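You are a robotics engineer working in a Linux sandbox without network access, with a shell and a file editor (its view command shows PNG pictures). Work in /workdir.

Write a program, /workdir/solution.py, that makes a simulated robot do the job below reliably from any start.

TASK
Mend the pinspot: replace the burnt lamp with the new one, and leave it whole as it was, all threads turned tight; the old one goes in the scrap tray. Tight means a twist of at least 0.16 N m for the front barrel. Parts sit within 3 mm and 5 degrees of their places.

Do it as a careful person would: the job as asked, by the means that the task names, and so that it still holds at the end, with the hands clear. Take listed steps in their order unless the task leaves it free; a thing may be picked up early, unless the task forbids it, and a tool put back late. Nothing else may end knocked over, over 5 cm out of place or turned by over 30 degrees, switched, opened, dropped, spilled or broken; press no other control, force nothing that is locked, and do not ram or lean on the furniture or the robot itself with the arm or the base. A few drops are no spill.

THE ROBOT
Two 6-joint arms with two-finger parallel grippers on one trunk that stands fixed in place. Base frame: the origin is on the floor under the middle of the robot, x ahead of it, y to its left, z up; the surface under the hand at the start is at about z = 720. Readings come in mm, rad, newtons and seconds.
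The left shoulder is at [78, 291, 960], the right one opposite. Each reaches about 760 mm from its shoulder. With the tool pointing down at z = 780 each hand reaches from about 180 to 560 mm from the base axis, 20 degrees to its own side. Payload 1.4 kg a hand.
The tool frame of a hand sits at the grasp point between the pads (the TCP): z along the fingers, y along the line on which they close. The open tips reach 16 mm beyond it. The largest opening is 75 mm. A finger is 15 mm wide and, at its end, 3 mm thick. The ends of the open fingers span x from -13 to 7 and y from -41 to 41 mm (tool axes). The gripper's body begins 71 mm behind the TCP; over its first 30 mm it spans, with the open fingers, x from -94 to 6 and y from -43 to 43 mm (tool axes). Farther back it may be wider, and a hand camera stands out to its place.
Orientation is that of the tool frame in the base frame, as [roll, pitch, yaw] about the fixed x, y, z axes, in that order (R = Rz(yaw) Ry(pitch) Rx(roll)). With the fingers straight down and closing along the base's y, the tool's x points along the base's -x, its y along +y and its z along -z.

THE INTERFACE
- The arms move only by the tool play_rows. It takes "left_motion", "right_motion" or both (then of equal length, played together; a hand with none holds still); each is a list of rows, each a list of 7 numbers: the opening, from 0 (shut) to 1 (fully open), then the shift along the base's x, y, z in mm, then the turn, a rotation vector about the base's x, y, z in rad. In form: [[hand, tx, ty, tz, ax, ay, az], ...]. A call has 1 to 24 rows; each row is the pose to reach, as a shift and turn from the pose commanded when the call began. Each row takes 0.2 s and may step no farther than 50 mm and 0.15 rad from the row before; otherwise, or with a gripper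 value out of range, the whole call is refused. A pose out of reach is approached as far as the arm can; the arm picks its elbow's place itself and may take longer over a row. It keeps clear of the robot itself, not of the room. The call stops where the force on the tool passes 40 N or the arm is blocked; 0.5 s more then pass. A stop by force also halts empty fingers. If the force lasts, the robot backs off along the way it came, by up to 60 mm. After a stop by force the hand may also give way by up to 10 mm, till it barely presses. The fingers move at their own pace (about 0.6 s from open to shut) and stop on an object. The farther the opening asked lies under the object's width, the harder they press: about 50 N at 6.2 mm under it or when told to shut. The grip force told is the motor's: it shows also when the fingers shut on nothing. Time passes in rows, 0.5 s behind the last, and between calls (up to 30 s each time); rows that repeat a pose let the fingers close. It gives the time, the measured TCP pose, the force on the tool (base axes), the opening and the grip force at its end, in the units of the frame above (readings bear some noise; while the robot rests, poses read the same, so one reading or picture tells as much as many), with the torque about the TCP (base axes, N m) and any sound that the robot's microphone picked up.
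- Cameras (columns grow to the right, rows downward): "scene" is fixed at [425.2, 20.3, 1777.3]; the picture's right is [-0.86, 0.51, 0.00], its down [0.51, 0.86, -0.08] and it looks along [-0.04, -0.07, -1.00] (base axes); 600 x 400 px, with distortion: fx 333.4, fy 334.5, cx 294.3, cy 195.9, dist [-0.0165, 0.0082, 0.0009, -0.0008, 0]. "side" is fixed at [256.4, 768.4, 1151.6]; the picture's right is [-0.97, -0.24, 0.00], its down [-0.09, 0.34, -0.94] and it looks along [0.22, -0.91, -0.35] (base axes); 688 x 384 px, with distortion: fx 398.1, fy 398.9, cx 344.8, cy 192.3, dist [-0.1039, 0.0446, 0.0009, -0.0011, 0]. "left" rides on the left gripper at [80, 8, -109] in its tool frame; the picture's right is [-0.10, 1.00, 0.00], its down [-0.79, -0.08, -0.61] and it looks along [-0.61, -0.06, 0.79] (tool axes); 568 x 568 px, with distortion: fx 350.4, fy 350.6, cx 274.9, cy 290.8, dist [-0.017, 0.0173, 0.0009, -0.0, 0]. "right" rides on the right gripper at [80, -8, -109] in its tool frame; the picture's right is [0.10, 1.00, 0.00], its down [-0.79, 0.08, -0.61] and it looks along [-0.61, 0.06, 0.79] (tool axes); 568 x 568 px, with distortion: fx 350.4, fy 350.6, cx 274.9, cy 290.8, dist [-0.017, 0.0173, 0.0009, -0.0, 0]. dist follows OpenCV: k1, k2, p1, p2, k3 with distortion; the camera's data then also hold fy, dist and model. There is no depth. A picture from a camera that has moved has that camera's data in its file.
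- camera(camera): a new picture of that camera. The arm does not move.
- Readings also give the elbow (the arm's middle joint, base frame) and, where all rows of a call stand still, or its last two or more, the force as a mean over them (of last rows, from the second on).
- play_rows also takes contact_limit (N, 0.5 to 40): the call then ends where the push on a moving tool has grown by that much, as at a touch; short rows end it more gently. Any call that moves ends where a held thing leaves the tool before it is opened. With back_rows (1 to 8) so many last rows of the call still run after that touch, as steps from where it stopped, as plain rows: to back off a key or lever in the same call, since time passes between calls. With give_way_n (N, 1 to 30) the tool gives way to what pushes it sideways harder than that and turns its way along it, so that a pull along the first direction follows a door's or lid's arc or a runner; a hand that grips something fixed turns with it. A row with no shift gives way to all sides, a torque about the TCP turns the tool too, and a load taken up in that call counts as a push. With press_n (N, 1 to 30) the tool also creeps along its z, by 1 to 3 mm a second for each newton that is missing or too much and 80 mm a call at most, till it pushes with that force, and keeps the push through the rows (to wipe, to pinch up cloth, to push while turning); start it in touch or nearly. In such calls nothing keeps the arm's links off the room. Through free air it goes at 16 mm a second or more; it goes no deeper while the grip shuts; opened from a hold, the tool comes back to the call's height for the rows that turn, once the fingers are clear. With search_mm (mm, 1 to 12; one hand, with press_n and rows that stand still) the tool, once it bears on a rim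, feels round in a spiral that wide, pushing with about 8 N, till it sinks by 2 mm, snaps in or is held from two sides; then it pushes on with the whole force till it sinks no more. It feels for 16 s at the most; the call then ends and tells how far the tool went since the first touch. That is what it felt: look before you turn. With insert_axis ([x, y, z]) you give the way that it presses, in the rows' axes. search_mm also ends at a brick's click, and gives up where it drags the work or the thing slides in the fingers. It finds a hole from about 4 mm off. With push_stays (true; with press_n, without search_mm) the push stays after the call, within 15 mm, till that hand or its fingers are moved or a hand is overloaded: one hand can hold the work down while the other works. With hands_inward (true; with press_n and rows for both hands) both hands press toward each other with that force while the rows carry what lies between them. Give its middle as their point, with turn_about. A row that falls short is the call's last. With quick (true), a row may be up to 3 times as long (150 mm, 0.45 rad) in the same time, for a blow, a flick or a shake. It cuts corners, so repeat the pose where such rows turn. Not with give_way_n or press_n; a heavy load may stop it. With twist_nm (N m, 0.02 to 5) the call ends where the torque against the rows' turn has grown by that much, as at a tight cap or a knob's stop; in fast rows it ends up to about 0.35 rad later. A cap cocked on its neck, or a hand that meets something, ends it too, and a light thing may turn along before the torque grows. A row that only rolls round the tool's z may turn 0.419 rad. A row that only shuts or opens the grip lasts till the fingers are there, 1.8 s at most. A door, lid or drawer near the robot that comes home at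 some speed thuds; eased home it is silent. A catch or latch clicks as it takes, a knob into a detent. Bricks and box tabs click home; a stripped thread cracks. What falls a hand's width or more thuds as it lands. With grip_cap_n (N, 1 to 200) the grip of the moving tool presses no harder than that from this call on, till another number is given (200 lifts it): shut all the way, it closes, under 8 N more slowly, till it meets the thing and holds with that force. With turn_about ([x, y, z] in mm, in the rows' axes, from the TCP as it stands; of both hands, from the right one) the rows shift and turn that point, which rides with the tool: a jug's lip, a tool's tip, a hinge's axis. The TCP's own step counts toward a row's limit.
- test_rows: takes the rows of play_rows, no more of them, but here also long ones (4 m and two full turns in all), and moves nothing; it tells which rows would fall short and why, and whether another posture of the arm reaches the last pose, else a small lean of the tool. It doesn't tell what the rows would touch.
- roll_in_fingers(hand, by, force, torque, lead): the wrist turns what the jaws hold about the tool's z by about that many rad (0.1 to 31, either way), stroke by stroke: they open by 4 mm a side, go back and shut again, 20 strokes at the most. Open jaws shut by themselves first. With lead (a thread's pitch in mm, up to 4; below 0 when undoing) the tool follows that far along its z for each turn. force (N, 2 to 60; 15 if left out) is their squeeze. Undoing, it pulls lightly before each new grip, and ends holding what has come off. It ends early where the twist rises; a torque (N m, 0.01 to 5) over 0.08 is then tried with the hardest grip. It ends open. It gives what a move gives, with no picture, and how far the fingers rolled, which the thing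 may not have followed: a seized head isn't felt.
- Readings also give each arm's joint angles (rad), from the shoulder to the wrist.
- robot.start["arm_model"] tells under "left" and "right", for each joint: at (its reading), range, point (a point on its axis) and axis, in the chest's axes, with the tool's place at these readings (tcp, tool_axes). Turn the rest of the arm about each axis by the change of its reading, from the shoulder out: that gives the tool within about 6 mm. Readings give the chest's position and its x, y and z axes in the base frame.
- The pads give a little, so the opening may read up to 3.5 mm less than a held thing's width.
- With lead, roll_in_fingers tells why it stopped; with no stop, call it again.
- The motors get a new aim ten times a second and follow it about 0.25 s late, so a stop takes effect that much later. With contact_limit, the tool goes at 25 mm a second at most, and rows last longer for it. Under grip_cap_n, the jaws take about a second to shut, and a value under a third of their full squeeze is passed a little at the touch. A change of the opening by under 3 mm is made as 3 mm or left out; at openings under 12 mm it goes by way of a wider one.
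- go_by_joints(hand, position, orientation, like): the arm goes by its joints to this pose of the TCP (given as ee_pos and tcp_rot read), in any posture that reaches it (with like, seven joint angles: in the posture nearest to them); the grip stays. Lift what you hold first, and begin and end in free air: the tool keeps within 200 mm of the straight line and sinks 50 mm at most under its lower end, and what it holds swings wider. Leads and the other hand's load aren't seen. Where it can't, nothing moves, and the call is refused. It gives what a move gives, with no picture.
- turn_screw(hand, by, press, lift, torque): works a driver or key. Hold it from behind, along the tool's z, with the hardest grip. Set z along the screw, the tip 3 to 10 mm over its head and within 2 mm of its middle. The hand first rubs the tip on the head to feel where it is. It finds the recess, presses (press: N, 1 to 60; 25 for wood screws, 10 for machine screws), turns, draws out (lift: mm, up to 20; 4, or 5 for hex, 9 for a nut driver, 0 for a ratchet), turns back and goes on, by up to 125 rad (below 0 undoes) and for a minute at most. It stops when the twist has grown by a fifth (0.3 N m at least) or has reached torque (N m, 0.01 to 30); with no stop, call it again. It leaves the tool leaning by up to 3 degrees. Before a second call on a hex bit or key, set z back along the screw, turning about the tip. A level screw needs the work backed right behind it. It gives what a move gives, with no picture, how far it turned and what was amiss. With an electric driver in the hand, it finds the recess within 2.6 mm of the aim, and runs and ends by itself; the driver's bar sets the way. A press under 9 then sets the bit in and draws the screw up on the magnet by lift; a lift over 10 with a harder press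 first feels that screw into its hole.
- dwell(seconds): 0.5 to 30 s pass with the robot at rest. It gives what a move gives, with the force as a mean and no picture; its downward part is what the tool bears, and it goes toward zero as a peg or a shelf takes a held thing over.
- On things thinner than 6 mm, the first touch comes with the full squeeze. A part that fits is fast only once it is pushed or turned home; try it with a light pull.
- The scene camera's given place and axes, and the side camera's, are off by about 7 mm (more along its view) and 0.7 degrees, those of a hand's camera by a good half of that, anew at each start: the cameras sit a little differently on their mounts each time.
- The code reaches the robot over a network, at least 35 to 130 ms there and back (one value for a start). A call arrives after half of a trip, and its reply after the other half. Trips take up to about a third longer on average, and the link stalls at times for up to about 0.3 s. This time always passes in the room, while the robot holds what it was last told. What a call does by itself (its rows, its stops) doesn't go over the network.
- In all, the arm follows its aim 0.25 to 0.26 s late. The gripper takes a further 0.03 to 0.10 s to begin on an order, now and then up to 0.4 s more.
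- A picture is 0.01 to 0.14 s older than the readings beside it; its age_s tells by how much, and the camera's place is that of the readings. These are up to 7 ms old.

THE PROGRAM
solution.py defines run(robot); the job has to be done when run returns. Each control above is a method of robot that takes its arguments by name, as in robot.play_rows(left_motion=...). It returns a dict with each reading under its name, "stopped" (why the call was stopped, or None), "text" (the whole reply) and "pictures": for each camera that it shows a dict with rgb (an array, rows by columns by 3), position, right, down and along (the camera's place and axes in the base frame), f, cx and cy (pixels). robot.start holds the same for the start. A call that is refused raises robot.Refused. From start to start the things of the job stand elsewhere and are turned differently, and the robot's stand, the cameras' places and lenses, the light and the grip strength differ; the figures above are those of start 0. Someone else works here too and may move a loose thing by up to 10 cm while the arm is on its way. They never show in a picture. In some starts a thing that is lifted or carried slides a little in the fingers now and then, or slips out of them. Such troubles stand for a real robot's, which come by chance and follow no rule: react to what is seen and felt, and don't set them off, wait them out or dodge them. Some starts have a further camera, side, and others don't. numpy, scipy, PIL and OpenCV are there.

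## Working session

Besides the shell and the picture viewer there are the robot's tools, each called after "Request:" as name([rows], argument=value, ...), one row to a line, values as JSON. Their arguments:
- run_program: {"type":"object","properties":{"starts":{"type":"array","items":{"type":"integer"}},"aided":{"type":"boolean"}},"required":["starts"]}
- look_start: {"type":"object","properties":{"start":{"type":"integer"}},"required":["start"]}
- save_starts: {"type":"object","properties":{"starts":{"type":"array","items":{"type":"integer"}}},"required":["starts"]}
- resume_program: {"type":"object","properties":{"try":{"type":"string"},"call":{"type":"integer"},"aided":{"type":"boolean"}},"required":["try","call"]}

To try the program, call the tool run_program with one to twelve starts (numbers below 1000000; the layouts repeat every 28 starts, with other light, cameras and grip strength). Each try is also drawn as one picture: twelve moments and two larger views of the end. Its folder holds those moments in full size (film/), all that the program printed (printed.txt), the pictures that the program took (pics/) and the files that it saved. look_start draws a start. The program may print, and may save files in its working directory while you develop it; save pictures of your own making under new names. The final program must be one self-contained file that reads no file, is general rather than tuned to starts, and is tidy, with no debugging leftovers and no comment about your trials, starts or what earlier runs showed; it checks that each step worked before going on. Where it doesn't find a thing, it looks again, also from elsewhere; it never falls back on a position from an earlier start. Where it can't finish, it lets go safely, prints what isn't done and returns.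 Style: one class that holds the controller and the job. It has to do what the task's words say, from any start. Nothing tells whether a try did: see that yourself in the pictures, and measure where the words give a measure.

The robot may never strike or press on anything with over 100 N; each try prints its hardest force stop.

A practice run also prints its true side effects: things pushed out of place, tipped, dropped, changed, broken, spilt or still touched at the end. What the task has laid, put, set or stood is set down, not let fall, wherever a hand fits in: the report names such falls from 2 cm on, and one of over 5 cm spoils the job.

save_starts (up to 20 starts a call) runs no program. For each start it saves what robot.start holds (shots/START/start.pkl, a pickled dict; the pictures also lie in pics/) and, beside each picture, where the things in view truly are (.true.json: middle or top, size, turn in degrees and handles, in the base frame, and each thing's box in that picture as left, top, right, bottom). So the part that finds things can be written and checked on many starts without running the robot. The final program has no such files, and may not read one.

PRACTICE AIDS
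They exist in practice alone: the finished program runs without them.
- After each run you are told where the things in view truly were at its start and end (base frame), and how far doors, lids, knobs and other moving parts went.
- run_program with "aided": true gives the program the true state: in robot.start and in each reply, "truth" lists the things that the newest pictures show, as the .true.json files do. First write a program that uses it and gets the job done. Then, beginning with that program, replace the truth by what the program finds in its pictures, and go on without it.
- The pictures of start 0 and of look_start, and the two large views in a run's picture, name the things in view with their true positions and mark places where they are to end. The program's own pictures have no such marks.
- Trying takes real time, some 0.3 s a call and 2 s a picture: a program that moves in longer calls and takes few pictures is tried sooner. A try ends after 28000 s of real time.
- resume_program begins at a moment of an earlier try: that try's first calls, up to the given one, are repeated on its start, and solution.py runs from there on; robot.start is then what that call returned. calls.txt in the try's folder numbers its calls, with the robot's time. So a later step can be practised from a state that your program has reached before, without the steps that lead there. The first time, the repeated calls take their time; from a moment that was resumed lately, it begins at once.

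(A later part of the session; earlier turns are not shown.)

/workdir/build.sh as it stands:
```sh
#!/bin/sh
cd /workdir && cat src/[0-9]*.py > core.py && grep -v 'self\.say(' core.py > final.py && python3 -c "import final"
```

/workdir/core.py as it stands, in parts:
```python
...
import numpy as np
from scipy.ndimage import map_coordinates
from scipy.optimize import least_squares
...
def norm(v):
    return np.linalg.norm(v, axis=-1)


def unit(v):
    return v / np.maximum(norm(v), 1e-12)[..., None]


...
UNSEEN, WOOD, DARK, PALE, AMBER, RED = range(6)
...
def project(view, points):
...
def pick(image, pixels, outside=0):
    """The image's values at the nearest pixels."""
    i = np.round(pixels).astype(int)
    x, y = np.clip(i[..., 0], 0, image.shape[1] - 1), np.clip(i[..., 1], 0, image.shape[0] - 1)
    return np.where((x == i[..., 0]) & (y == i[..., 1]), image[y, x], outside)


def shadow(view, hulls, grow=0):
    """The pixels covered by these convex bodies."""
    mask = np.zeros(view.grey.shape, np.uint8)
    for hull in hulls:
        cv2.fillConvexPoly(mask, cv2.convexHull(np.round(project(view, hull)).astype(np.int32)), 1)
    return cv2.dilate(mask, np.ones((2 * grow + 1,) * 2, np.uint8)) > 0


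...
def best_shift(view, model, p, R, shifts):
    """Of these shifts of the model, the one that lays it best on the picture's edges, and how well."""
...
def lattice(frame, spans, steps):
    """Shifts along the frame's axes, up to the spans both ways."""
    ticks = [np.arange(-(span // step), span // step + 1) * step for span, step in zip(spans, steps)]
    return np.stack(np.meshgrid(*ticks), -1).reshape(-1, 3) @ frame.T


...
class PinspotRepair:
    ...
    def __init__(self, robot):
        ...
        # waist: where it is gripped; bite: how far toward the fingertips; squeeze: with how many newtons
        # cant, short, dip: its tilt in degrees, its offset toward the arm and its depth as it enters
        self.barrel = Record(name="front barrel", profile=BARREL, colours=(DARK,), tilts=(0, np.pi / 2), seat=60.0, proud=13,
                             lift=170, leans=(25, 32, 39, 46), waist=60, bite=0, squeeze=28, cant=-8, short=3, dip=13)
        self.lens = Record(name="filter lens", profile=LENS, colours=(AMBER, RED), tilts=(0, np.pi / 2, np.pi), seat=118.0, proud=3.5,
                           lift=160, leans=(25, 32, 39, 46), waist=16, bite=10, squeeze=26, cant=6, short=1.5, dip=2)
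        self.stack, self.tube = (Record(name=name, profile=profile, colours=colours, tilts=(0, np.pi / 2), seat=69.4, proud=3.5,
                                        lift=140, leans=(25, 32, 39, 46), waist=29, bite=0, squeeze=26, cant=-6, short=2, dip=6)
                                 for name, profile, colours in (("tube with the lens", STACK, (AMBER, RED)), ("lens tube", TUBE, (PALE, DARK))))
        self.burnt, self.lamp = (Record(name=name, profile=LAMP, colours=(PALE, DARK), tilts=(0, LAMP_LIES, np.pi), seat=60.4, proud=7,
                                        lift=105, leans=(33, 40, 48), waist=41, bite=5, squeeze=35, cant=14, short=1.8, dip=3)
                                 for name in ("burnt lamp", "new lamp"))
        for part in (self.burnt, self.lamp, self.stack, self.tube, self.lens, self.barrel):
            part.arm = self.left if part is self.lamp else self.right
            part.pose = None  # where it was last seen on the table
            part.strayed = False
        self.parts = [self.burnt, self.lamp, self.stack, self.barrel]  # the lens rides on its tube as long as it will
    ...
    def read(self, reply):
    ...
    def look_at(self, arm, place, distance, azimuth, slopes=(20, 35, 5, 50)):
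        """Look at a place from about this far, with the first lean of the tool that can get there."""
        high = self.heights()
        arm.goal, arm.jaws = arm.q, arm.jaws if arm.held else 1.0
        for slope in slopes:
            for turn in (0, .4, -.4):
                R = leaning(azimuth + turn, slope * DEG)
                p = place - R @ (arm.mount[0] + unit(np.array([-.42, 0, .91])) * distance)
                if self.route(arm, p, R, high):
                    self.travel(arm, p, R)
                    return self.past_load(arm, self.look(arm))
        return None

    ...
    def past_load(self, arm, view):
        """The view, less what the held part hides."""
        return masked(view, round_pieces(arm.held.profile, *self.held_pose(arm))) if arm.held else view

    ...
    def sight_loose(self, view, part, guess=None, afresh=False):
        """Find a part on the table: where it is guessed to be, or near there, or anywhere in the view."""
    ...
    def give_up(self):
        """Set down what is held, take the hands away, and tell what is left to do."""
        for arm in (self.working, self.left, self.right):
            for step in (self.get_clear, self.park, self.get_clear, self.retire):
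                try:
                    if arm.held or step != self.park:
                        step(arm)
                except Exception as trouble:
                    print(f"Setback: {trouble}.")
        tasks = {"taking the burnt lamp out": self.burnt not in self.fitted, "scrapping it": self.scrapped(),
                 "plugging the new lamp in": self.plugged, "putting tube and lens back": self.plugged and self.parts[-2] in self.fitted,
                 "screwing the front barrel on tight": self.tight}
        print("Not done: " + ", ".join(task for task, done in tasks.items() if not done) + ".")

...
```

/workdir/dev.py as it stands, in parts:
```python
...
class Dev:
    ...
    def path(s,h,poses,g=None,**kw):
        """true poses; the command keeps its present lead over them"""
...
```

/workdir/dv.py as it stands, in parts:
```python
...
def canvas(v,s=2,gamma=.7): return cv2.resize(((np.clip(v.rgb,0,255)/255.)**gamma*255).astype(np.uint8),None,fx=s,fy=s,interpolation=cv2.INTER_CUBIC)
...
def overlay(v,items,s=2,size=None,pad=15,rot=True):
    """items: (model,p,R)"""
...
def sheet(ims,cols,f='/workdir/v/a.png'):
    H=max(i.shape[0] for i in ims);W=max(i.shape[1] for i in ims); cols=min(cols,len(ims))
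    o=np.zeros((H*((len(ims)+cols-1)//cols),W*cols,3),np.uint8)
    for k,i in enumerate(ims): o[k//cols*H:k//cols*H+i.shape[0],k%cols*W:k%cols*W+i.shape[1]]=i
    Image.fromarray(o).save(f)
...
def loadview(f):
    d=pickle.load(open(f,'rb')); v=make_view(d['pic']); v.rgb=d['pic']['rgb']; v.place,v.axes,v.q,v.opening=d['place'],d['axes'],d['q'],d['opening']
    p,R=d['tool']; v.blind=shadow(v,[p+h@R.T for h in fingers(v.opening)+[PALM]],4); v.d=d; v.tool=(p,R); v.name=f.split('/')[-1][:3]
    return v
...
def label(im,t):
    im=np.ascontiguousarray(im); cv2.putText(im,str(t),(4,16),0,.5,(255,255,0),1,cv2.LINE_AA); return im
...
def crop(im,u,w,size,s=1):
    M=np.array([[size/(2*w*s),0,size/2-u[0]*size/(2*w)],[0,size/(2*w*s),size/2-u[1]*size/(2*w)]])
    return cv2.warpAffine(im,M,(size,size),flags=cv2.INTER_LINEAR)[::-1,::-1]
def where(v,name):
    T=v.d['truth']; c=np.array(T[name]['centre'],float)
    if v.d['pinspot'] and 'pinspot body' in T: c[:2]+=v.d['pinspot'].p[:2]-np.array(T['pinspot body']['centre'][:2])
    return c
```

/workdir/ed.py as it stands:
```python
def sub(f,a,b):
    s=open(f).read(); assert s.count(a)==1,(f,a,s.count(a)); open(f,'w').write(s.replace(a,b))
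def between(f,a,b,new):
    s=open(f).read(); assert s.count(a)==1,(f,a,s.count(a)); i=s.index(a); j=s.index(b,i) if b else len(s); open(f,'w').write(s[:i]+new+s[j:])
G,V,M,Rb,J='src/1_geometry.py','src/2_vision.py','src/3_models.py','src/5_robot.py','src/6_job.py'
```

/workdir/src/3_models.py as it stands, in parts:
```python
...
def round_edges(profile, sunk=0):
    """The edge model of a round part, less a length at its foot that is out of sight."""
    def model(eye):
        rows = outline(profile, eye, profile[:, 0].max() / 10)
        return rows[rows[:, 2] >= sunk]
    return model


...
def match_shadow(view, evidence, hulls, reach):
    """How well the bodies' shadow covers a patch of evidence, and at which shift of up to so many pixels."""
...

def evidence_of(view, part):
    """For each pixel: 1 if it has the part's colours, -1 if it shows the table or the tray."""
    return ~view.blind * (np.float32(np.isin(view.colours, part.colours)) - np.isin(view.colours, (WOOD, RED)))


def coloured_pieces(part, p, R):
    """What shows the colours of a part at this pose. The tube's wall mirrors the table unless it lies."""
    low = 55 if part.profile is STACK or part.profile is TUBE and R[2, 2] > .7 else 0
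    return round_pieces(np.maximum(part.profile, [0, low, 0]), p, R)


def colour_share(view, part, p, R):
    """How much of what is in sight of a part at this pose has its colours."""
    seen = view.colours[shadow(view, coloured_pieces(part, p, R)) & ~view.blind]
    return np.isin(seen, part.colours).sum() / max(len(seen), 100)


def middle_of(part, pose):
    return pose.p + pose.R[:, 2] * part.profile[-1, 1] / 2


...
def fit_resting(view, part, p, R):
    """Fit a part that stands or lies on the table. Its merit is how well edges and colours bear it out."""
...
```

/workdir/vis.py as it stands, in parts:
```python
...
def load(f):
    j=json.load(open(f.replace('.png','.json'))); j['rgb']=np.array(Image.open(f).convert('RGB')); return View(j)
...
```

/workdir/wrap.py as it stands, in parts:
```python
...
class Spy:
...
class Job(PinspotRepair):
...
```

View /workdir/v/a.png

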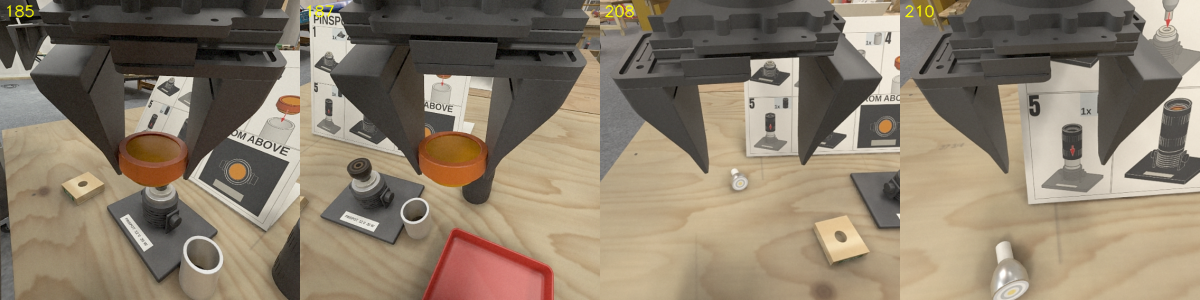

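```bash
cd /workdir; cat > t59.py <<'E'
from t44 import *
run='049_start32'; ims=[]
j=fix(job(f'runs/{run}/state_210.pkl')); j.tube.pose=None; part=j.tube; j.say=lambda *a:0
for n in (185,187,189,191,193,195,198,200):
    v=loadview(f'runs/{run}/views/{n}.pkl'); a=j.right; a.p,a.R=v.tool; v=j.past_load(a,v); c=where(v,'lens tube')
    if not pick(~v.blind,project(v,c),False): continue
    p,R=c-UP*27.6,np.eye(3); p=p+best_shift(v,round_edges(TUBE),p,R,lattice(np.eye(3),(8,8,0),(1,1,1)))[0]
    f=fit_resting(v,part,p,R); col=match_shadow(v,evidence_of(v,part),coloured_pieces(part,f.p,f.R),0)[0]
    g=j.sight_loose(v,part)
    print(n,c,f.p,round(f.score,2),round(col,2),'found',g and (middle_of(part,g),g.R[:,2],round(g.merit,2)))
    w=350*70/norm(c-v.place)
    ims+=[overlay(v,[(round_edges(TUBE),f.p,f.R)],s=3,size=200,pad=25),crop(PAL[v.colours*~v.blind],project(v,c),w,200)]
sheet(ims,6)
E
python3 t59.py
```

```text
185 [337.  -69.9 747. ] [338.8 -70.7 717.1] 0.5 0.12 found None
187 [338.  -70.8 747. ] [336.8 -75.2 716.9] 0.66 0.24 found None
189 [338.  -70.8 747. ] [331.7 -76.3 713.4] 0.76 0.1 found None
195 [338.  -70.8 747. ] [339.  -72.5 716.1] 0.54 0.47 found None
200 [338.  -70.8 747. ] [332.  -75.3 712.9] 0.76 0.08 found None
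```

View /workdir/v/a.png

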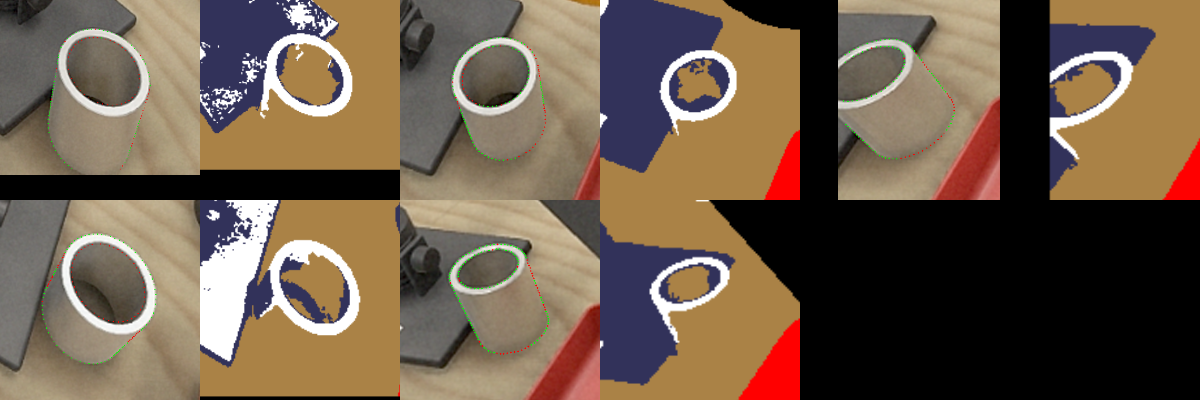

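```bash
cd /workdir; cat > e6.py <<'E'
from ed import *
sub(G,'from scipy.ndimage import map_coordinates','from scipy.ndimage import binary_fill_holes, map_coordinates')
between(M,'def evidence_of(','def coloured_pieces','''def own_colours(view, part):
    """The pixels that have the part's colours. What a bright rim encloses goes with it."""
    own = np.isin(view.colours, part.colours)
    return own if DARK in part.colours else binary_fill_holes(own)


def evidence_of(view, part):
    """For each pixel: 1 if it has the part's colours, -1 if it shows the table or the tray."""
    own = own_colours(view, part)
    return ~view.blind * (np.float32(own) - ((view.colours == WOOD) & ~own) - (view.colours == RED))


''')
sub(M,'''    seen = view.colours[shadow(view, coloured_pieces(part, p, R)) & ~view.blind]
    return np.isin(seen, part.colours).sum() / max(len(seen), 100)''','''    seen = own_colours(view, part)[shadow(view, coloured_pieces(part, p, R)) & ~view.blind]
    return seen.sum() / max(len(seen), 100)''')
sub(Rb,'TUBE, (PALE, DARK))','TUBE, (PALE,))')
sub(Rb,'unit(np.array([-.42, 0, .91]))','unit(np.array([-.2 if arm.held else -.42, 0, .91]))')
E
python3 e6.py && ./build.sh; python3 t59.py
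cat > drv2.py <<'E'
import sys; sys.path.insert(0,'/workdir')
from wrap import *
def run(robot):
    out=sys.stdout; sys.stdout=open('log.txt','w',buffering=1)
    k=int(os.getcwd().split('start')[-1]); j=Job(Spy(robot)); j.drop=eval(open('/workdir/drops.txt').read()).get(k)
    try: j.run()
    except Exception as e: traceback.print_exc(file=sys.stdout); print('FAILED',repr(e),file=out)
    for l in open('log.txt'):
        if l.startswith(('The pin','Not done')): print(l.strip(),file=out)
E
echo "{1:('stack',0,.5),2:('stack',0,.8),3:('stack',1,.3),4:('stack',1,.6),5:('barrel',0,.5),6:('barrel',0,.85),7:('barrel',1,.4),8:('burnt',0,.8),9:('burnt',1,.4),10:('lamp',0,.6)}" > drops.txt; ls runs/049_start32/ | head -20; head -c 300 runs/049_start32/printed.txt
```

```text
185 [337.  -69.9 747. ] [338.8 -70.7 717.1] 0.5 0.74 found None
187 [338.  -70.8 747. ] [336.8 -75.2 716.9] 0.66 0.73 found (array([336.7, -75.4, 744.7]), array([-0., -0.,  1.]), np.float64(1.4))
189 [338.  -70.8 747. ] [331.7 -76.3 713.4] 0.76 0.21 found None
195 [338.  -70.8 747. ] [339.  -72.5 716.1] 0.54 0.89 found (array([338.8, -72.4, 743.9]), array([-0.,  0.,  1.]), np.float64(1.41))
200 [338.  -70.8 747. ] [332.  -75.3 712.9] 0.76 0.68 found (array([331.5, -75.8, 741.1]), array([-0., -0.,  1.]), np.float64(1.46))
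calls.txt
film
film.png
log.txt
pics
printed.txt
solution.py
state_210.pkl
state_219.pkl
state_244.pkl
state_262.pkl
state_270.pkl
state_278.pkl
state_287.pkl
state_309.pkl
state_319.pkl
views
```

```bash
cd /workdir; cat > solution.py <<'E'
import os
def run(robot):
    print(os.getcwd())
E
```

```text
(no output)
```

Request:
resume_program(try="runs/047_start32", call=180, aided=true)

```text
start 32: the program ran to its end; ended at 354 s after 0 calls; force stops 0; side effects: ps tube is still touched; picture: runs/050_start32/film.png
truly, at the start (base frame, mm): amber filter lens middle [355.0, 30.0, 848.0], turned -90.0 degrees; new lamp middle [411.0, 350.0, 734.0], turned 86.0 degrees; front barrel middle [355.0, 30.0, 826.0], turned -90.0 degrees; scrap tray top [283.0, -200.0, 724.0], turned -95.0 degrees; lamp block middle [280.0, 180.0, 729.0], turned -79.0 degrees; pinspot body middle [355.0, 30.0, 758.0], turned -90.0 degrees; scrap tray middle [283.0, -200.0, 736.0], turned -95.0 degrees; pinspot leaflet middle [577.0, 121.0, 853.0], turned -90.0 degrees
truly, at the end (base frame, mm): lens tube middle [354.0, 29.0, 878.0], turned -91.0 degrees; amber filter lens middle [355.0, 31.0, 908.0], turned -90.0 degrees; new lamp middle [411.0, 350.0, 734.0], turned 86.0 degrees; front barrel middle [438.0, -147.0, 766.0], turned -103.0 degrees; burnt lamp middle [355.0, 30.0, 804.0], turned -90.0 degrees; scrap tray top [283.0, -200.0, 724.0], turned -95.0 degrees; pinspot body middle [355.0, 30.0, 758.0], turned -90.0 degrees; lamp block middle [280.0, 180.0, 729.0], turned -79.0 degrees; pinspot leaflet middle [577.0, 121.0, 853.0], turned -90.0 degrees; scrap tray middle [283.0, -200.0, 736.0], turned -95.0 degrees
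/workdir/runs/050_start32
```

```bash
cd /workdir; cp drv2.py solution.py
```

```text
(no output)
```

Request:
run_program(starts=[1,2,3,4,5,6,7,8,9,10], aided=true)

```text
start 1: the program ran to its end; ended at 910 s after 498 calls; force stops 0; side effects: none; picture: runs/051_start1/film.png
truly, at the start (base frame, mm): amber filter lens middle [455.0, -20.0, 848.0], turned -90.0 degrees; new lamp middle [438.0, 264.0, 733.0], turned 97.0 degrees; front barrel middle [455.0, -20.0, 826.0], turned -90.0 degrees; scrap tray top [390.0, -321.0, 724.0], turned -61.0 degrees; lamp block middle [398.0, 225.0, 729.0], turned -118.0 degrees; pinspot body middle [455.0, -20.0, 758.0], turned -90.0 degrees; scrap tray middle [390.0, -321.0, 736.0], turned -61.0 degrees; pinspot leaflet middle [679.0, -52.0, 853.0], turned -94.0 degrees
truly, at the end (base frame, mm): lens tube middle [309.0, -85.0, 743.0], turned 39.0 degrees; amber filter lens middle [296.0, -191.0, 730.0], turned 75.0 degrees; new lamp middle [455.0, -20.0, 804.0], turned 133.0 degrees; front barrel middle [471.0, -180.0, 766.0], turned -89.0 degrees; burnt lamp middle [380.0, -328.0, 738.0], turned -84.0 degrees; scrap tray top [390.0, -321.0, 724.0], turned -61.0 degrees; scrap tray middle [390.0, -321.0, 736.0], turned -61.0 degrees; lamp block middle [394.0, 222.0, 729.0], turned -119.0 degrees
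Not done: putting tube and lens back, screwing the front barrel on tight.

start 2: the program ran to its end; ended at 914 s after 467 calls; force stops 0; side effects: none; picture: runs/051_start2/film.png
truly, at the start (base frame, mm): amber filter lens middle [455.0, -20.0, 848.0], turned -90.0 degrees; new lamp middle [523.0, 154.0, 734.0], turned 116.0 degrees; front barrel middle [455.0, -20.0, 826.0], turned -90.0 degrees; scrap tray top [459.0, -298.0, 724.0], turned -62.0 degrees; scrap tray middle [459.0, -298.0, 736.0], turned -62.0 degrees; lamp block middle [383.0, 156.0, 729.0], turned -62.0 degrees; pinspot body middle [455.0, -20.0, 758.0], turned -90.0 degrees
truly, at the end (base frame, mm): lens tube middle [456.0, -20.0, 817.0], turned -77.0 degrees; amber filter lens middle [456.0, -20.0, 848.0], turned -63.0 degrees; new lamp middle [455.0, -20.0, 804.0], turned 135.0 degrees; front barrel middle [455.0, -20.0, 826.0], turned -71.0 degrees; burnt lamp middle [460.0, -310.0, 738.0], turned -49.0 degrees; scrap tray top [459.0, -298.0, 724.0], turned -62.0 degrees; scrap tray middle [459.0, -298.0, 736.0], turned -62.0 degrees; lamp block middle [383.0, 156.0, 729.0], turned -62.0 degrees
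The pinspot is mended.

start 3: the program ran to its end; ended at 960 s after 464 calls; force stops 0; side effects: none; picture: runs/051_start3/film.png
truly, at the start (base frame, mm): amber filter lens middle [455.0, -20.0, 848.0], turned -90.0 degrees; new lamp middle [574.0, 183.0, 733.0], turned -162.0 degrees; front barrel middle [455.0, -20.0, 826.0], turned -90.0 degrees; scrap tray top [347.0, -197.0, 724.0], turned -93.0 degrees; scrap tray middle [347.0, -197.0, 736.0], turned -93.0 degrees; pinspot body middle [455.0, -20.0, 758.0], turned -90.0 degrees; lamp block middle [490.0, 154.0, 729.0], turned -90.0 degrees
truly, at the end (base frame, mm): lens tube middle [454.0, -20.0, 817.0], turned -128.0 degrees; amber filter lens middle [454.0, -20.0, 848.0], turned -130.0 degrees; new lamp middle [455.0, -20.0, 804.0], turned 168.0 degrees; front barrel middle [455.0, -20.0, 826.0], turned -82.0 degrees; burnt lamp middle [343.0, -209.0, 737.0], turned -62.0 degrees; scrap tray top [347.0, -197.0, 724.0], turned -93.0 degrees; scrap tray middle [347.0, -197.0, 736.0], turned -93.0 degrees; lamp block middle [490.0, 154.0, 729.0], turned -90.0 degrees
The pinspot is mended.

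start 4: the program ran to its end; ended at 970 s after 485 calls; force stops 0; side effects: none; picture: runs/051_start4/film.png
truly, at the start (base frame, mm): amber filter lens middle [355.0, 30.0, 848.0], turned -90.0 degrees; new lamp middle [411.0, 350.0, 734.0], turned 86.0 degrees; front barrel middle [355.0, 30.0, 826.0], turned -90.0 degrees; scrap tray top [283.0, -200.0, 724.0], turned -95.0 degrees; lamp block middle [280.0, 180.0, 729.0], turned -79.0 degrees; pinspot body middle [355.0, 30.0, 758.0], turned -90.0 degrees; scrap tray middle [283.0, -200.0, 736.0], turned -95.0 degrees; pinspot leaflet middle [577.0, 121.0, 853.0], turned -90.0 degrees
truly, at the end (base frame, mm): amber filter lens middle [354.0, 29.0, 848.0], turned -97.0 degrees; new lamp middle [355.0, 30.0, 804.0], turned 166.0 degrees; front barrel middle [355.0, 30.0, 826.0], turned -73.0 degrees; burnt lamp middle [284.0, -226.0, 738.0], turned -29.0 degrees; scrap tray top [282.0, -201.0, 724.0], turned -94.0 degrees; scrap tray middle [282.0, -201.0, 736.0], turned -94.0 degrees; lamp block middle [280.0, 180.0, 729.0], turned -79.0 degrees; pinspot body middle [355.0, 30.0, 758.0], turned -90.0 degrees
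The pinspot is mended.

start 5: the program ran to its end; ended at 1051 s after 489 calls; force stops 0; side effects: none; picture: runs/051_start5/film.png
truly, at the start (base frame, mm): amber filter lens middle [505.0, 30.0, 848.0], turned -90.0 degrees; new lamp middle [447.0, 225.0, 733.0], turned 120.0 degrees; front barrel middle [505.0, 30.0, 826.0], turned -90.0 degrees; scrap tray top [445.0, -190.0, 724.0], turned -113.0 degrees; scrap tray middle [445.0, -190.0, 736.0], turned -113.0 degrees; pinspot body middle [505.0, 30.0, 758.0], turned -90.0 degrees; lamp block middle [516.0, 350.0, 729.0], turned -121.0 degrees
truly, at the end (base frame, mm): lens tube middle [505.0, 30.0, 817.0], turned -96.0 degrees; amber filter lens middle [504.0, 30.0, 848.0], turned -97.0 degrees; new lamp middle [505.0, 30.0, 804.0], turned 150.0 degrees; front barrel middle [505.0, 30.0, 826.0], turned 26.0 degrees; burnt lamp middle [451.0, -222.0, 738.0], turned -10.0 degrees; scrap tray top [442.0, -209.0, 724.0], turned -108.0 degrees; scrap tray middle [442.0, -209.0, 736.0], turned -108.0 degrees; lamp block middle [516.0, 350.0, 729.0], turned -121.0 degrees
The pinspot is mended.

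start 6: the program ran to its end; ended at 1077 s after 547 calls; force stops 0; side effects: none; picture: runs/051_start6/film.png
truly, at the start (base frame, mm): amber filter lens middle [505.0, -70.0, 848.0], turned -90.0 degrees; new lamp middle [396.0, 46.0, 734.0], turned -113.0 degrees; front barrel middle [505.0, -70.0, 826.0], turned -90.0 degrees; scrap tray top [452.0, -355.0, 724.0], turned -91.0 degrees; scrap tray middle [452.0, -355.0, 736.0], turned -91.0 degrees; pinspot body middle [505.0, -70.0, 758.0], turned -90.0 degrees; lamp block middle [477.0, 256.0, 729.0], turned -90.0 degrees
truly, at the end (base frame, mm): lens tube middle [505.0, -69.0, 817.0], turned -92.0 degrees; amber filter lens middle [505.0, -69.0, 848.0], turned -88.0 degrees; new lamp middle [505.0, -70.0, 804.0], turned 131.0 degrees; front barrel middle [505.0, -70.0, 826.0], turned -18.0 degrees; burnt lamp middle [409.0, -343.0, 738.0], turned -47.0 degrees; scrap tray top [439.0, -346.0, 724.0], turned -93.0 degrees; scrap tray middle [439.0, -346.0, 736.0], turned -93.0 degrees; lamp block middle [477.0, 256.0, 729.0], turned -90.0 degrees
The pinspot is mended.

start 7: the program ran to its end; ended at 1095 s after 508 calls; force stops 0; side effects: none; picture: runs/051_start7/film.png
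truly, at the start (base frame, mm): amber filter lens middle [505.0, 30.0, 848.0], turned -90.0 degrees; new lamp middle [495.0, 205.0, 734.0], turned -145.0 degrees; front barrel middle [505.0, 30.0, 826.0], turned -90.0 degrees; scrap tray top [400.0, -177.0, 724.0], turned -86.0 degrees; scrap tray middle [400.0, -177.0, 736.0], turned -86.0 degrees; pinspot body middle [505.0, 30.0, 758.0], turned -90.0 degrees; lamp block middle [517.0, 294.0, 729.0], turned -99.0 degrees
truly, at the end (base frame, mm): lens tube middle [537.0, -132.0, 747.0], turned -110.0 degrees; amber filter lens middle [537.0, -132.0, 778.0], turned -110.0 degrees; new lamp middle [379.0, 215.0, 744.0], turned -162.0 degrees; front barrel middle [374.0, -26.0, 766.0], turned -133.0 degrees; burnt lamp middle [399.0, -176.0, 738.0], turned -178.0 degrees; scrap tray top [400.0, -177.0, 724.0], turned -86.0 degrees; scrap tray middle [400.0, -177.0, 736.0], turned -86.0 degrees; lamp block middle [517.0, 294.0, 729.0], turned -99.0 degrees
Not done: plugging the new lamp in, putting tube and lens back, screwing the front barrel on tight.

start 8: the program ran to its end; ended at 1067 s after 529 calls; force stops 0; side effects: ps burnt was dropped, not set down; picture: runs/051_start8/film.png
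truly, at the start (base frame, mm): amber filter lens middle [455.0, 30.0, 848.0], turned -90.0 degrees; new lamp middle [618.0, 90.0, 734.0], turned -52.0 degrees; front barrel middle [455.0, 30.0, 826.0], turned -90.0 degrees; scrap tray top [460.0, -256.0, 724.0], turned -82.0 degrees; pinspot body middle [455.0, 30.0, 758.0], turned -90.0 degrees; scrap tray middle [460.0, -256.0, 736.0], turned -82.0 degrees; lamp block middle [595.0, 304.0, 729.0], turned -106.0 degrees
truly, at the end (base frame, mm): lens tube middle [446.0, 24.0, 817.0], turned -110.0 degrees; amber filter lens middle [446.0, 23.0, 848.0], turned -114.0 degrees; new lamp middle [446.0, 24.0, 804.0], turned 162.0 degrees; front barrel middle [446.0, 24.0, 826.0], turned -104.0 degrees; burnt lamp middle [483.0, -242.0, 738.0], turned 30.0 degrees; scrap tray top [461.0, -255.0, 724.0], turned -83.0 degrees; scrap tray middle [461.0, -255.0, 736.0], turned -83.0 degrees; lamp block middle [595.0, 304.0, 729.0], turned -106.0 degrees
The pinspot is mended.

start 9: the program ran to its end; ended at 1197 s after 564 calls; force stops 0; side effects: none; picture: runs/051_start9/film.png
truly, at the start (base frame, mm): amber filter lens middle [355.0, 30.0, 848.0], turned -90.0 degrees; new lamp middle [497.0, 179.0, 734.0], turned -151.0 degrees; front barrel middle [355.0, 30.0, 826.0], turned -90.0 degrees; scrap tray top [326.0, -274.0, 724.0], turned -113.0 degrees; pinspot body middle [355.0, 30.0, 758.0], turned -90.0 degrees; scrap tray middle [326.0, -274.0, 736.0], turned -113.0 degrees; pinspot leaflet middle [579.0, -105.0, 853.0], turned -82.0 degrees; lamp block middle [378.0, 349.0, 729.0], turned -110.0 degrees
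truly, at the end (base frame, mm): lens tube middle [231.0, -541.0, 747.0], turned 135.0 degrees; amber filter lens middle [460.0, -338.0, 730.0], turned -145.0 degrees; new lamp middle [355.0, 30.0, 804.0], turned 127.0 degrees; front barrel middle [389.0, -61.0, 756.0], turned -135.0 degrees; burnt lamp middle [328.0, -275.0, 738.0], turned 113.0 degrees; scrap tray top [326.0, -270.0, 724.0], turned -115.0 degrees; scrap tray middle [326.0, -270.0, 736.0], turned -115.0 degrees; lamp block middle [378.0, 349.0, 729.0], turned -110.0 degrees; pinspot body middle [355.0, 30.0, 758.0], turned -90.0 degrees
Not done: putting tube and lens back, screwing the front barrel on tight.

start 10: the program ran to its end; ended at 983 s after 470 calls; force stops 0; side effects: none; picture: runs/051_start10/film.png
truly, at the start (base frame, mm): amber filter lens middle [405.0, 30.0, 848.0], turned -90.0 degrees; new lamp middle [535.0, 275.0, 734.0], turned -20.0 degrees; front barrel middle [405.0, 30.0, 826.0], turned -90.0 degrees; scrap tray top [477.0, -284.0, 724.0], turned -80.0 degrees; pinspot body middle [405.0, 30.0, 758.0], turned -90.0 degrees; lamp block middle [436.0, 294.0, 729.0], turned -117.0 degrees; scrap tray middle [477.0, -284.0, 736.0], turned -80.0 degrees
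truly, at the end (base frame, mm): lens tube middle [405.0, 29.0, 817.0], turned -93.0 degrees; amber filter lens middle [405.0, 29.0, 848.0], turned -93.0 degrees; new lamp middle [405.0, 30.0, 804.0], turned 81.0 degrees; front barrel middle [405.0, 30.0, 826.0], turned -68.0 degrees; burnt lamp middle [478.0, -287.0, 738.0], turned 159.0 degrees; scrap tray top [477.0, -284.0, 724.0], turned -80.0 degrees; lamp block middle [436.0, 294.0, 729.0], turned -117.0 degrees; scrap tray middle [477.0, -284.0, 736.0], turned -80.0 degrees
The pinspot is mended.
```

```bash
cd /workdir; for k in 1 7 9 8; do echo "== $k"; grep -E "Setback|TRUTH|Traceback|Error|thud|crack|DROP|fell back|state" runs/051_start$k/log.txt | sed 's/ scrapped.*//; s/np.float64//g' | uniq -c | cut -c5-170 | awk '/DROP|Setback|TRUTH/{f=1} f' | head -24; done
```

```text
== 1
  1 [184 t364 c16] PRACTICE DROP at [406.7 -89.7 863.3]
  1      185 heard thud
  1 Setback: the tube with the lens slipped out of the fingers.
  1 [191 t376 c16]   fell back? 0.31 47 -1.9 0.0
  1 [205 t403 c19] state ['burnt lamp'] held [None, None]
  1 [207 t404 c20]   fell back? 0.43 22 -1.2 0.44
  1 [211 t412 c21] state ['burnt lamp'] held [None, None]
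  1 [213 t415 c21]   fell back? 0.24 35 -6.8 0.0
  1 [217 t422 c22] state ['burnt lamp'] held [None, None]
  1 [240 t478 c24] state [] held [None, 'burnt lamp']
  1 [252 t506 c26] state [] held [None, None]
  2 Setback: the fingers did not close on the new lamp.
  1 [292 t581 c29] state [] held ['new lamp', None]
  1 [301 t600 c30] state [] held [None, None]
  1 [308 t615 c30] state [] held ['new lamp', None]
  1 [335 t658 c33] state ['new lamp'] held [None, None]
  1 [348 t688 c33] state ['new lamp'] held [None, None]
  1 [355 t703 c34] state ['new lamp'] held [None, 'lens tube']
  1 [363 t719 c35] state ['new lamp'] held [None, None]
  8 Setback: the lens tube does not keep its place.
== 7
  1       226 TRUTH new lamp [495.0, 205.0, 734.0] -> [379.0, 215.0, 744.0] tilt 180
  1 Setback: the new lamp is not where it was.
  1 [231 t486 c24]   fell back? 0.18 14 6.0 0.4
  1 Setback: the new lamp is nowhere in sight.
  1 [249 t525 c28]   fell back? 0.17 13 -0.4 0.37
  1 Setback: the new lamp is nowhere in sight.
  1 [283 t607 c42]   fell back? 0.22 17 7.4 0.39
  1 Setback: the new lamp is nowhere in sight.
  1 [309 t655 c50]   fell back? 0.22 17 -0.7 0.38
  1 Setback: the new lamp is nowhere in sight.
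  1 [343 t736 c64]   fell back? 0.16 12 6.4 0.4
  1 Setback: the new lamp is nowhere in sight.
  1 [369 t783 c71]   fell back? 0.14 11 -1.0 0.38
  1 Setback: the new lamp is nowhere in sight.
  1 [399 t851 c81]   fell back? 0.17 13 7.0 0.4
  1 Setback: the new lamp is nowhere in sight.
  1 [417 t890 c86]   fell back? 0.14 11 -0.4 0.37
  1 Setback: the new lamp is nowhere in sight.
  1 [453 t978 c101]   fell back? 0.21 16 6.7 0.4
  1 Setback: the new lamp is nowhere in sight.
  1 [479 t1038 c109]   fell back? 0.16 12 0.3 0.36
  1 Setback: the new lamp is nowhere in sight.
== 9
  1 [226 t462 c20] PRACTICE DROP at [ 331.6 -284.4  866.9]
  1      227 heard thud, thud
  1 Setback: the burnt lamp slipped out of the fingers.
  1 [233 t473 c20]   fell back? 0.16 12 -4.9 0.44
  1 [237 t481 c22] state [] held [None, None]
  1 [245 t498 c22] state [] held [None, 'burnt lamp']
  1 [255 t518 c23] state [] held [None, None]
  1 [264 t538 c24] state [] held ['new lamp', None]
  1 [289 t579 c27] state ['new lamp'] held [None, None]
  1 [304 t612 c27] state ['new lamp'] held [None, None]
  1 [314 t633 c28] state ['new lamp'] held [None, 'tube with the lens']
  1       316 TRUTH front barrel [403.0, -127.0, 766.0] -> [389.0, -61.0, 756.0] tilt 78
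  1 Setback: the lens tube slipped out from under the lens.
  1       319 TRUTH lens tube [358.0, 19.0, 863.0] -> [317.0, -2.0, 928.0] tilt 1
  1 [320 t646 c29]   fell back? 0.28 44 -1.4 0.13
  1       321 TRUTH lens tube [317.0, -2.0, 928.0] -> [378.0, -124.0, 970.0] tilt 13
  1       323 TRUTH lens tube [378.0, -124.0, 970.0] -> [331.0, -313.0, 959.0] tilt 11
  1       325 TRUTH lens tube [331.0, -313.0, 959.0] -> [445.0, -286.0, 937.0] tilt 4
  1       327 TRUTH lens tube [445.0, -286.0, 937.0] -> [471.0, -86.0, 940.0] tilt 4
  1       329 TRUTH lens tube [471.0, -86.0, 940.0] -> [313.0, 29.0, 931.0] tilt 4
  1       331 TRUTH lens tube [313.0, 29.0, 931.0] -> [335.0, -219.0, 948.0] tilt 2
  1       332 TRUTH lens tube [335.0, -219.0, 948.0] -> [359.0, -466.0, 959.0] tilt 9
  1       334 TRUTH lens tube [359.0, -466.0, 959.0] -> [208.0, -200.0, 956.0] tilt 10
  1       336 TRUTH lens tube [208.0, -200.0, 956.0] -> [387.0, 63.0, 841.0] tilt 2
== 8
  1       202 TRUTH front barrel [344.0, -113.0, 766.0] -> [302.0, -153.0, 766.0] tilt 0
  1 [203 t408 c23] state ['burnt lamp'] held [None, None]
  1 [228 t468 c24] state [] held [None, 'burnt lamp']
  1 [231 t480 c24] PRACTICE DROP at [ 439.9 -189.2  912. ]
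  1      232 heard thud, thud
  1 Setback: the burnt lamp slipped out of the fingers.
  1 [240 t497 c25]   fell back? 0.25 19 -5.5 0.45
  1 [244 t504 c26] state [] held [None, None]
  1 [253 t527 c27] state [] held ['new lamp', None]
  1 [261 t542 c28] state [] held [None, None]
  1 [269 t563 c28] state [] held ['new lamp', None]
  1 [295 t604 c31] state ['new lamp'] held [None, None]
  1 [311 t640 c31] state ['new lamp'] held [None, None]
  1 [320 t662 c32] state ['new lamp'] held [None, 'tube with the lens']
  1 [342 t704 c33] state ['new lamp', 'tube with the lens'] held [None, None]
  1 [354 t728 c35] state ['new lamp', 'tube with the lens'] held [None, 'front barrel']
  1 [390 t791 c37] state ['new lamp', 'tube with the lens', 'front barrel'] held [None, None]
  1       487 TRUTH lens tube [455.0, 29.0, 817.0] -> [446.0, 23.0, 817.0] tilt 0
  1       487 TRUTH amber filter lens [455.0, 29.0, 848.0] -> [446.0, 23.0, 848.0] tilt 0
  1       487 TRUTH new lamp [455.0, 30.0, 804.0] -> [446.0, 24.0, 804.0] tilt 0
  1       487 TRUTH pinspot body [455.0, 30.0, 758.0] -> [446.0, 24.0, 758.0] tilt 0
  1 [527 t1060 c40] state ['new lamp', 'tube with the lens', 'front barrel'] held [None, None]
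  1 [529 t1067 c40] state ['new lamp', 'tube with the lens', 'front barrel'] held [None, None]
```

```bash
cd /workdir; sed -n '/^\[2[01][0-9] /,/231 t/p' runs/051_start7/log.txt | tail -12 | sed 's/np.float64//g' | cut -c1-170; echo; grep -E "^\[(30[4-9]|31[0-9]|320) |^ +31[0-9] " runs/051_start9/log.txt | sed 's/np.float64//g' | cut -c1-170; echo;  grep -E "^\[(19[0-9]|20[0-3]) |^ +(19|20)[0-9] " runs/051_start8/log.txt | sed 's/np.float64//g'| cut -c1-170
cat > t60.py <<'E'
from dv import *
import sys
ims=[]
for a in sys.argv[2:]:
    run,ns=a.split(':')
    for n in ns.split(','):
        v=loadview(f'runs/{run}/views/{int(n):03d}.pkl'); ims.append(label(cv2.resize(canvas(v,1),(int(sys.argv[1]),)*2,interpolation=cv2.INTER_AREA)[::-1,::-1],run[9:]+':'+n))
sheet(ims,1200//int(sys.argv[1]))
E
ls runs/051_start7/views | sed -n 50,75p | tr '\n' ' '; echo; ls runs/051_start9/views | tr '\n' ' ' | grep -o "30[0-9].*32[0-9]"; ls runs/051_start8/views | tr '\n' ' ' | grep -o "18[0-9].*21[0-9]"
```

```text
[212 t440 c21]   grasp 0.93 [23.2  0.7 38.5] [-31.5  -0.5 -47.9]
[212 t440 c21]   lifted 82.8
[212 t440 c21] state [] held [None, 'burnt lamp'] scrapped False tight False
[218 t458 c22]   grasp 0.95 [23.2  0.7 38.6] [-31.5  -0.6 -47.8]
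[224 t468 c23]   loose burnt lamp (array([ 412.4, -187.5,  733. ]), array([ 0.3, -0.8,  0.5]), 0.58, (1.18))
[224 t468 c23]   scrapped (array([ 404.7, -168.8,  721.4]), (1.18)) True
[224 t468 c23] state [] held [None, None] scrapped True tight False
      226 TRUTH new lamp [495.0, 205.0, 734.0] -> [379.0, 215.0, 744.0] tilt 180
[227 t477 c23]   loose new lamp None
[227 t477 c23] 
Setback: the new lamp is not where it was.
[231 t486 c24]   fell back? 0.18 14 6.0 0.4

[304 t612 c27] state ['new lamp'] held [None, None] scrapped True tight False
[307 t619 c28]   loose tube with the lens (array([ 456.1, -391.5,  751.5]), array([0., 0., 1.]), 0.63, (1.53))
[314 t633 c28] state ['new lamp'] held [None, 'tube with the lens'] scrapped True tight False
      316 TRUTH front barrel [403.0, -127.0, 766.0] -> [389.0, -61.0, 756.0] tilt 78
[317 t641 c28]   lens shares 0.47 0.0
[317 t641 c29]   grasp 0.49 [-2.1  0.2  9. ] [-24.3   0.2 -51.9]
[317 t641 c29] 
      319 TRUTH lens tube [358.0, 19.0, 863.0] -> [317.0, -2.0, 928.0] tilt 1
[320 t646 c29]   fell back? 0.28 44 -1.4 0.13

[191 t386 c21]   lens shares 0.02 0.89
[191 t386 c21]   grasp 0.83 [ 6.9  0.2 22.2] [-23.4   0.2 -52.3]
[197 t397 c21]   loose tube with the lens None
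[197 t397 c21] state ['burnt lamp'] held [None, None] scrapped False tight False
[199 t401 c22]   fell back? 0.28 42 -0.9 0.0
[201 t404 c22]   loose tube with the lens (array([ 425.4, -114.7,  750.9]), array([0., 0., 1.]), 0.58, (1.48))
      202 TRUTH front barrel [344.0, -113.0, 766.0] -> [302.0, -153.0, 766.0] tilt 0
[203 t408 c23]   loose tube with the lens (array([ 423.4, -113.9,  751.7]), array([0., 0., 1.]), 0.69, (1.65))
[203 t408 c23] state ['burnt lamp'] held [None, None] scrapped False tight False
169.pkl 176.pkl 178.pkl 184.pkl 186.pkl 212.pkl 216.pkl 218.pkl 224.pkl 227.pkl 231.pkl 233.pkl 235.pkl 237.pkl 239.pkl 241.pkl 243.pkl 245.pkl 249.pkl 251.pkl 253.pkl 255.pkl 257.pkl 259.pkl 261.pkl 263.pkl 
307.pkl 317.pkl 320.pkl 322.pkl 324.pkl 326.pkl 328
```

```bash
cd /workdir; python3 t60.py 300 051_start7:227,233,235,237 051_start9:307,317,320,322 051_start8:191,197,201,203; cat > t61.py <<'E'
import pickle,glob,sys
run,name=sys.argv[1:3]; old=None
for f in sorted(glob.glob(f'runs/{run}/views/*.pkl')):
    t=pickle.load(open(f,'rb'))['truth'].get(name)
    if t and (t['centre'],t['tilt'])!=old: print(f[-7:-4],t['centre'],t['tilt'],end=' | '); old=(t['centre'],t['tilt'])
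print()
E
python3 t61.py 051_start9 'amber filter lens' | cut -c1-700; python3 t61.py 051_start9 'lens tube' | cut -c1-400;  python3 t61.py 051_start9 'front barrel' | cut -c300-1200
```

```text
003 [355.0, 30.0, 848.0] 0 | 165 [356.0, 31.0, 848.0] 0 | 185 [354.0, 30.0, 908.0] 1 | 188 [455.0, -375.0, 830.0] 1 | 194 [457.0, -378.0, 778.0] 0 | 317 [356.0, 23.0, 894.0] 1 | 320 [317.0, -2.0, 959.0] 1 | 322 [385.0, -122.0, 1000.0] 13 | 324 [338.0, -313.0, 989.0] 13 | 326 [443.0, -287.0, 968.0] 2 | 328 [470.0, -87.0, 971.0] 3 | 330 [311.0, 29.0, 964.0] 4 | 333 [364.0, -468.0, 991.0] 9 | 335 [214.0, -199.0, 988.0] 10 | 337 [388.0, 65.0, 874.0] 2 | 339 [388.0, 80.0, 876.0] 1 | 341 [393.0, 65.0, 877.0] 1 | 346 [237.0, -386.0, 953.0] 10 | 350 [237.0, -387.0, 953.0] 10 | 352 [238.0, -387.0, 953.0] 10 | 360 [238.0, -387.0, 954.0] 10 | 370 [317.0, -12.0, 956.0] 4 | 372 [384.0, -117.0, 989.0] 9 |
165 [356.0, 31.0, 817.0] 0 | 185 [353.0, 29.0, 877.0] 1 | 188 [455.0, -374.0, 799.0] 1 | 194 [456.0, -378.0, 747.0] 0 | 317 [357.0, 23.0, 864.0] 1 | 320 [317.0, -2.0, 928.0] 1 | 322 [378.0, -124.0, 970.0] 13 | 324 [331.0, -313.0, 959.0] 11 | 326 [445.0, -286.0, 937.0] 4 | 328 [471.0, -86.0, 940.0] 4 | 330 [313.0, 29.0, 931.0] 4 | 333 [359.0, -466.0, 959.0] 9 | 335 [208.0, -200.0, 956.0] 10 | 337 [
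389.0, -61.0, 756.0] 78 | 
```

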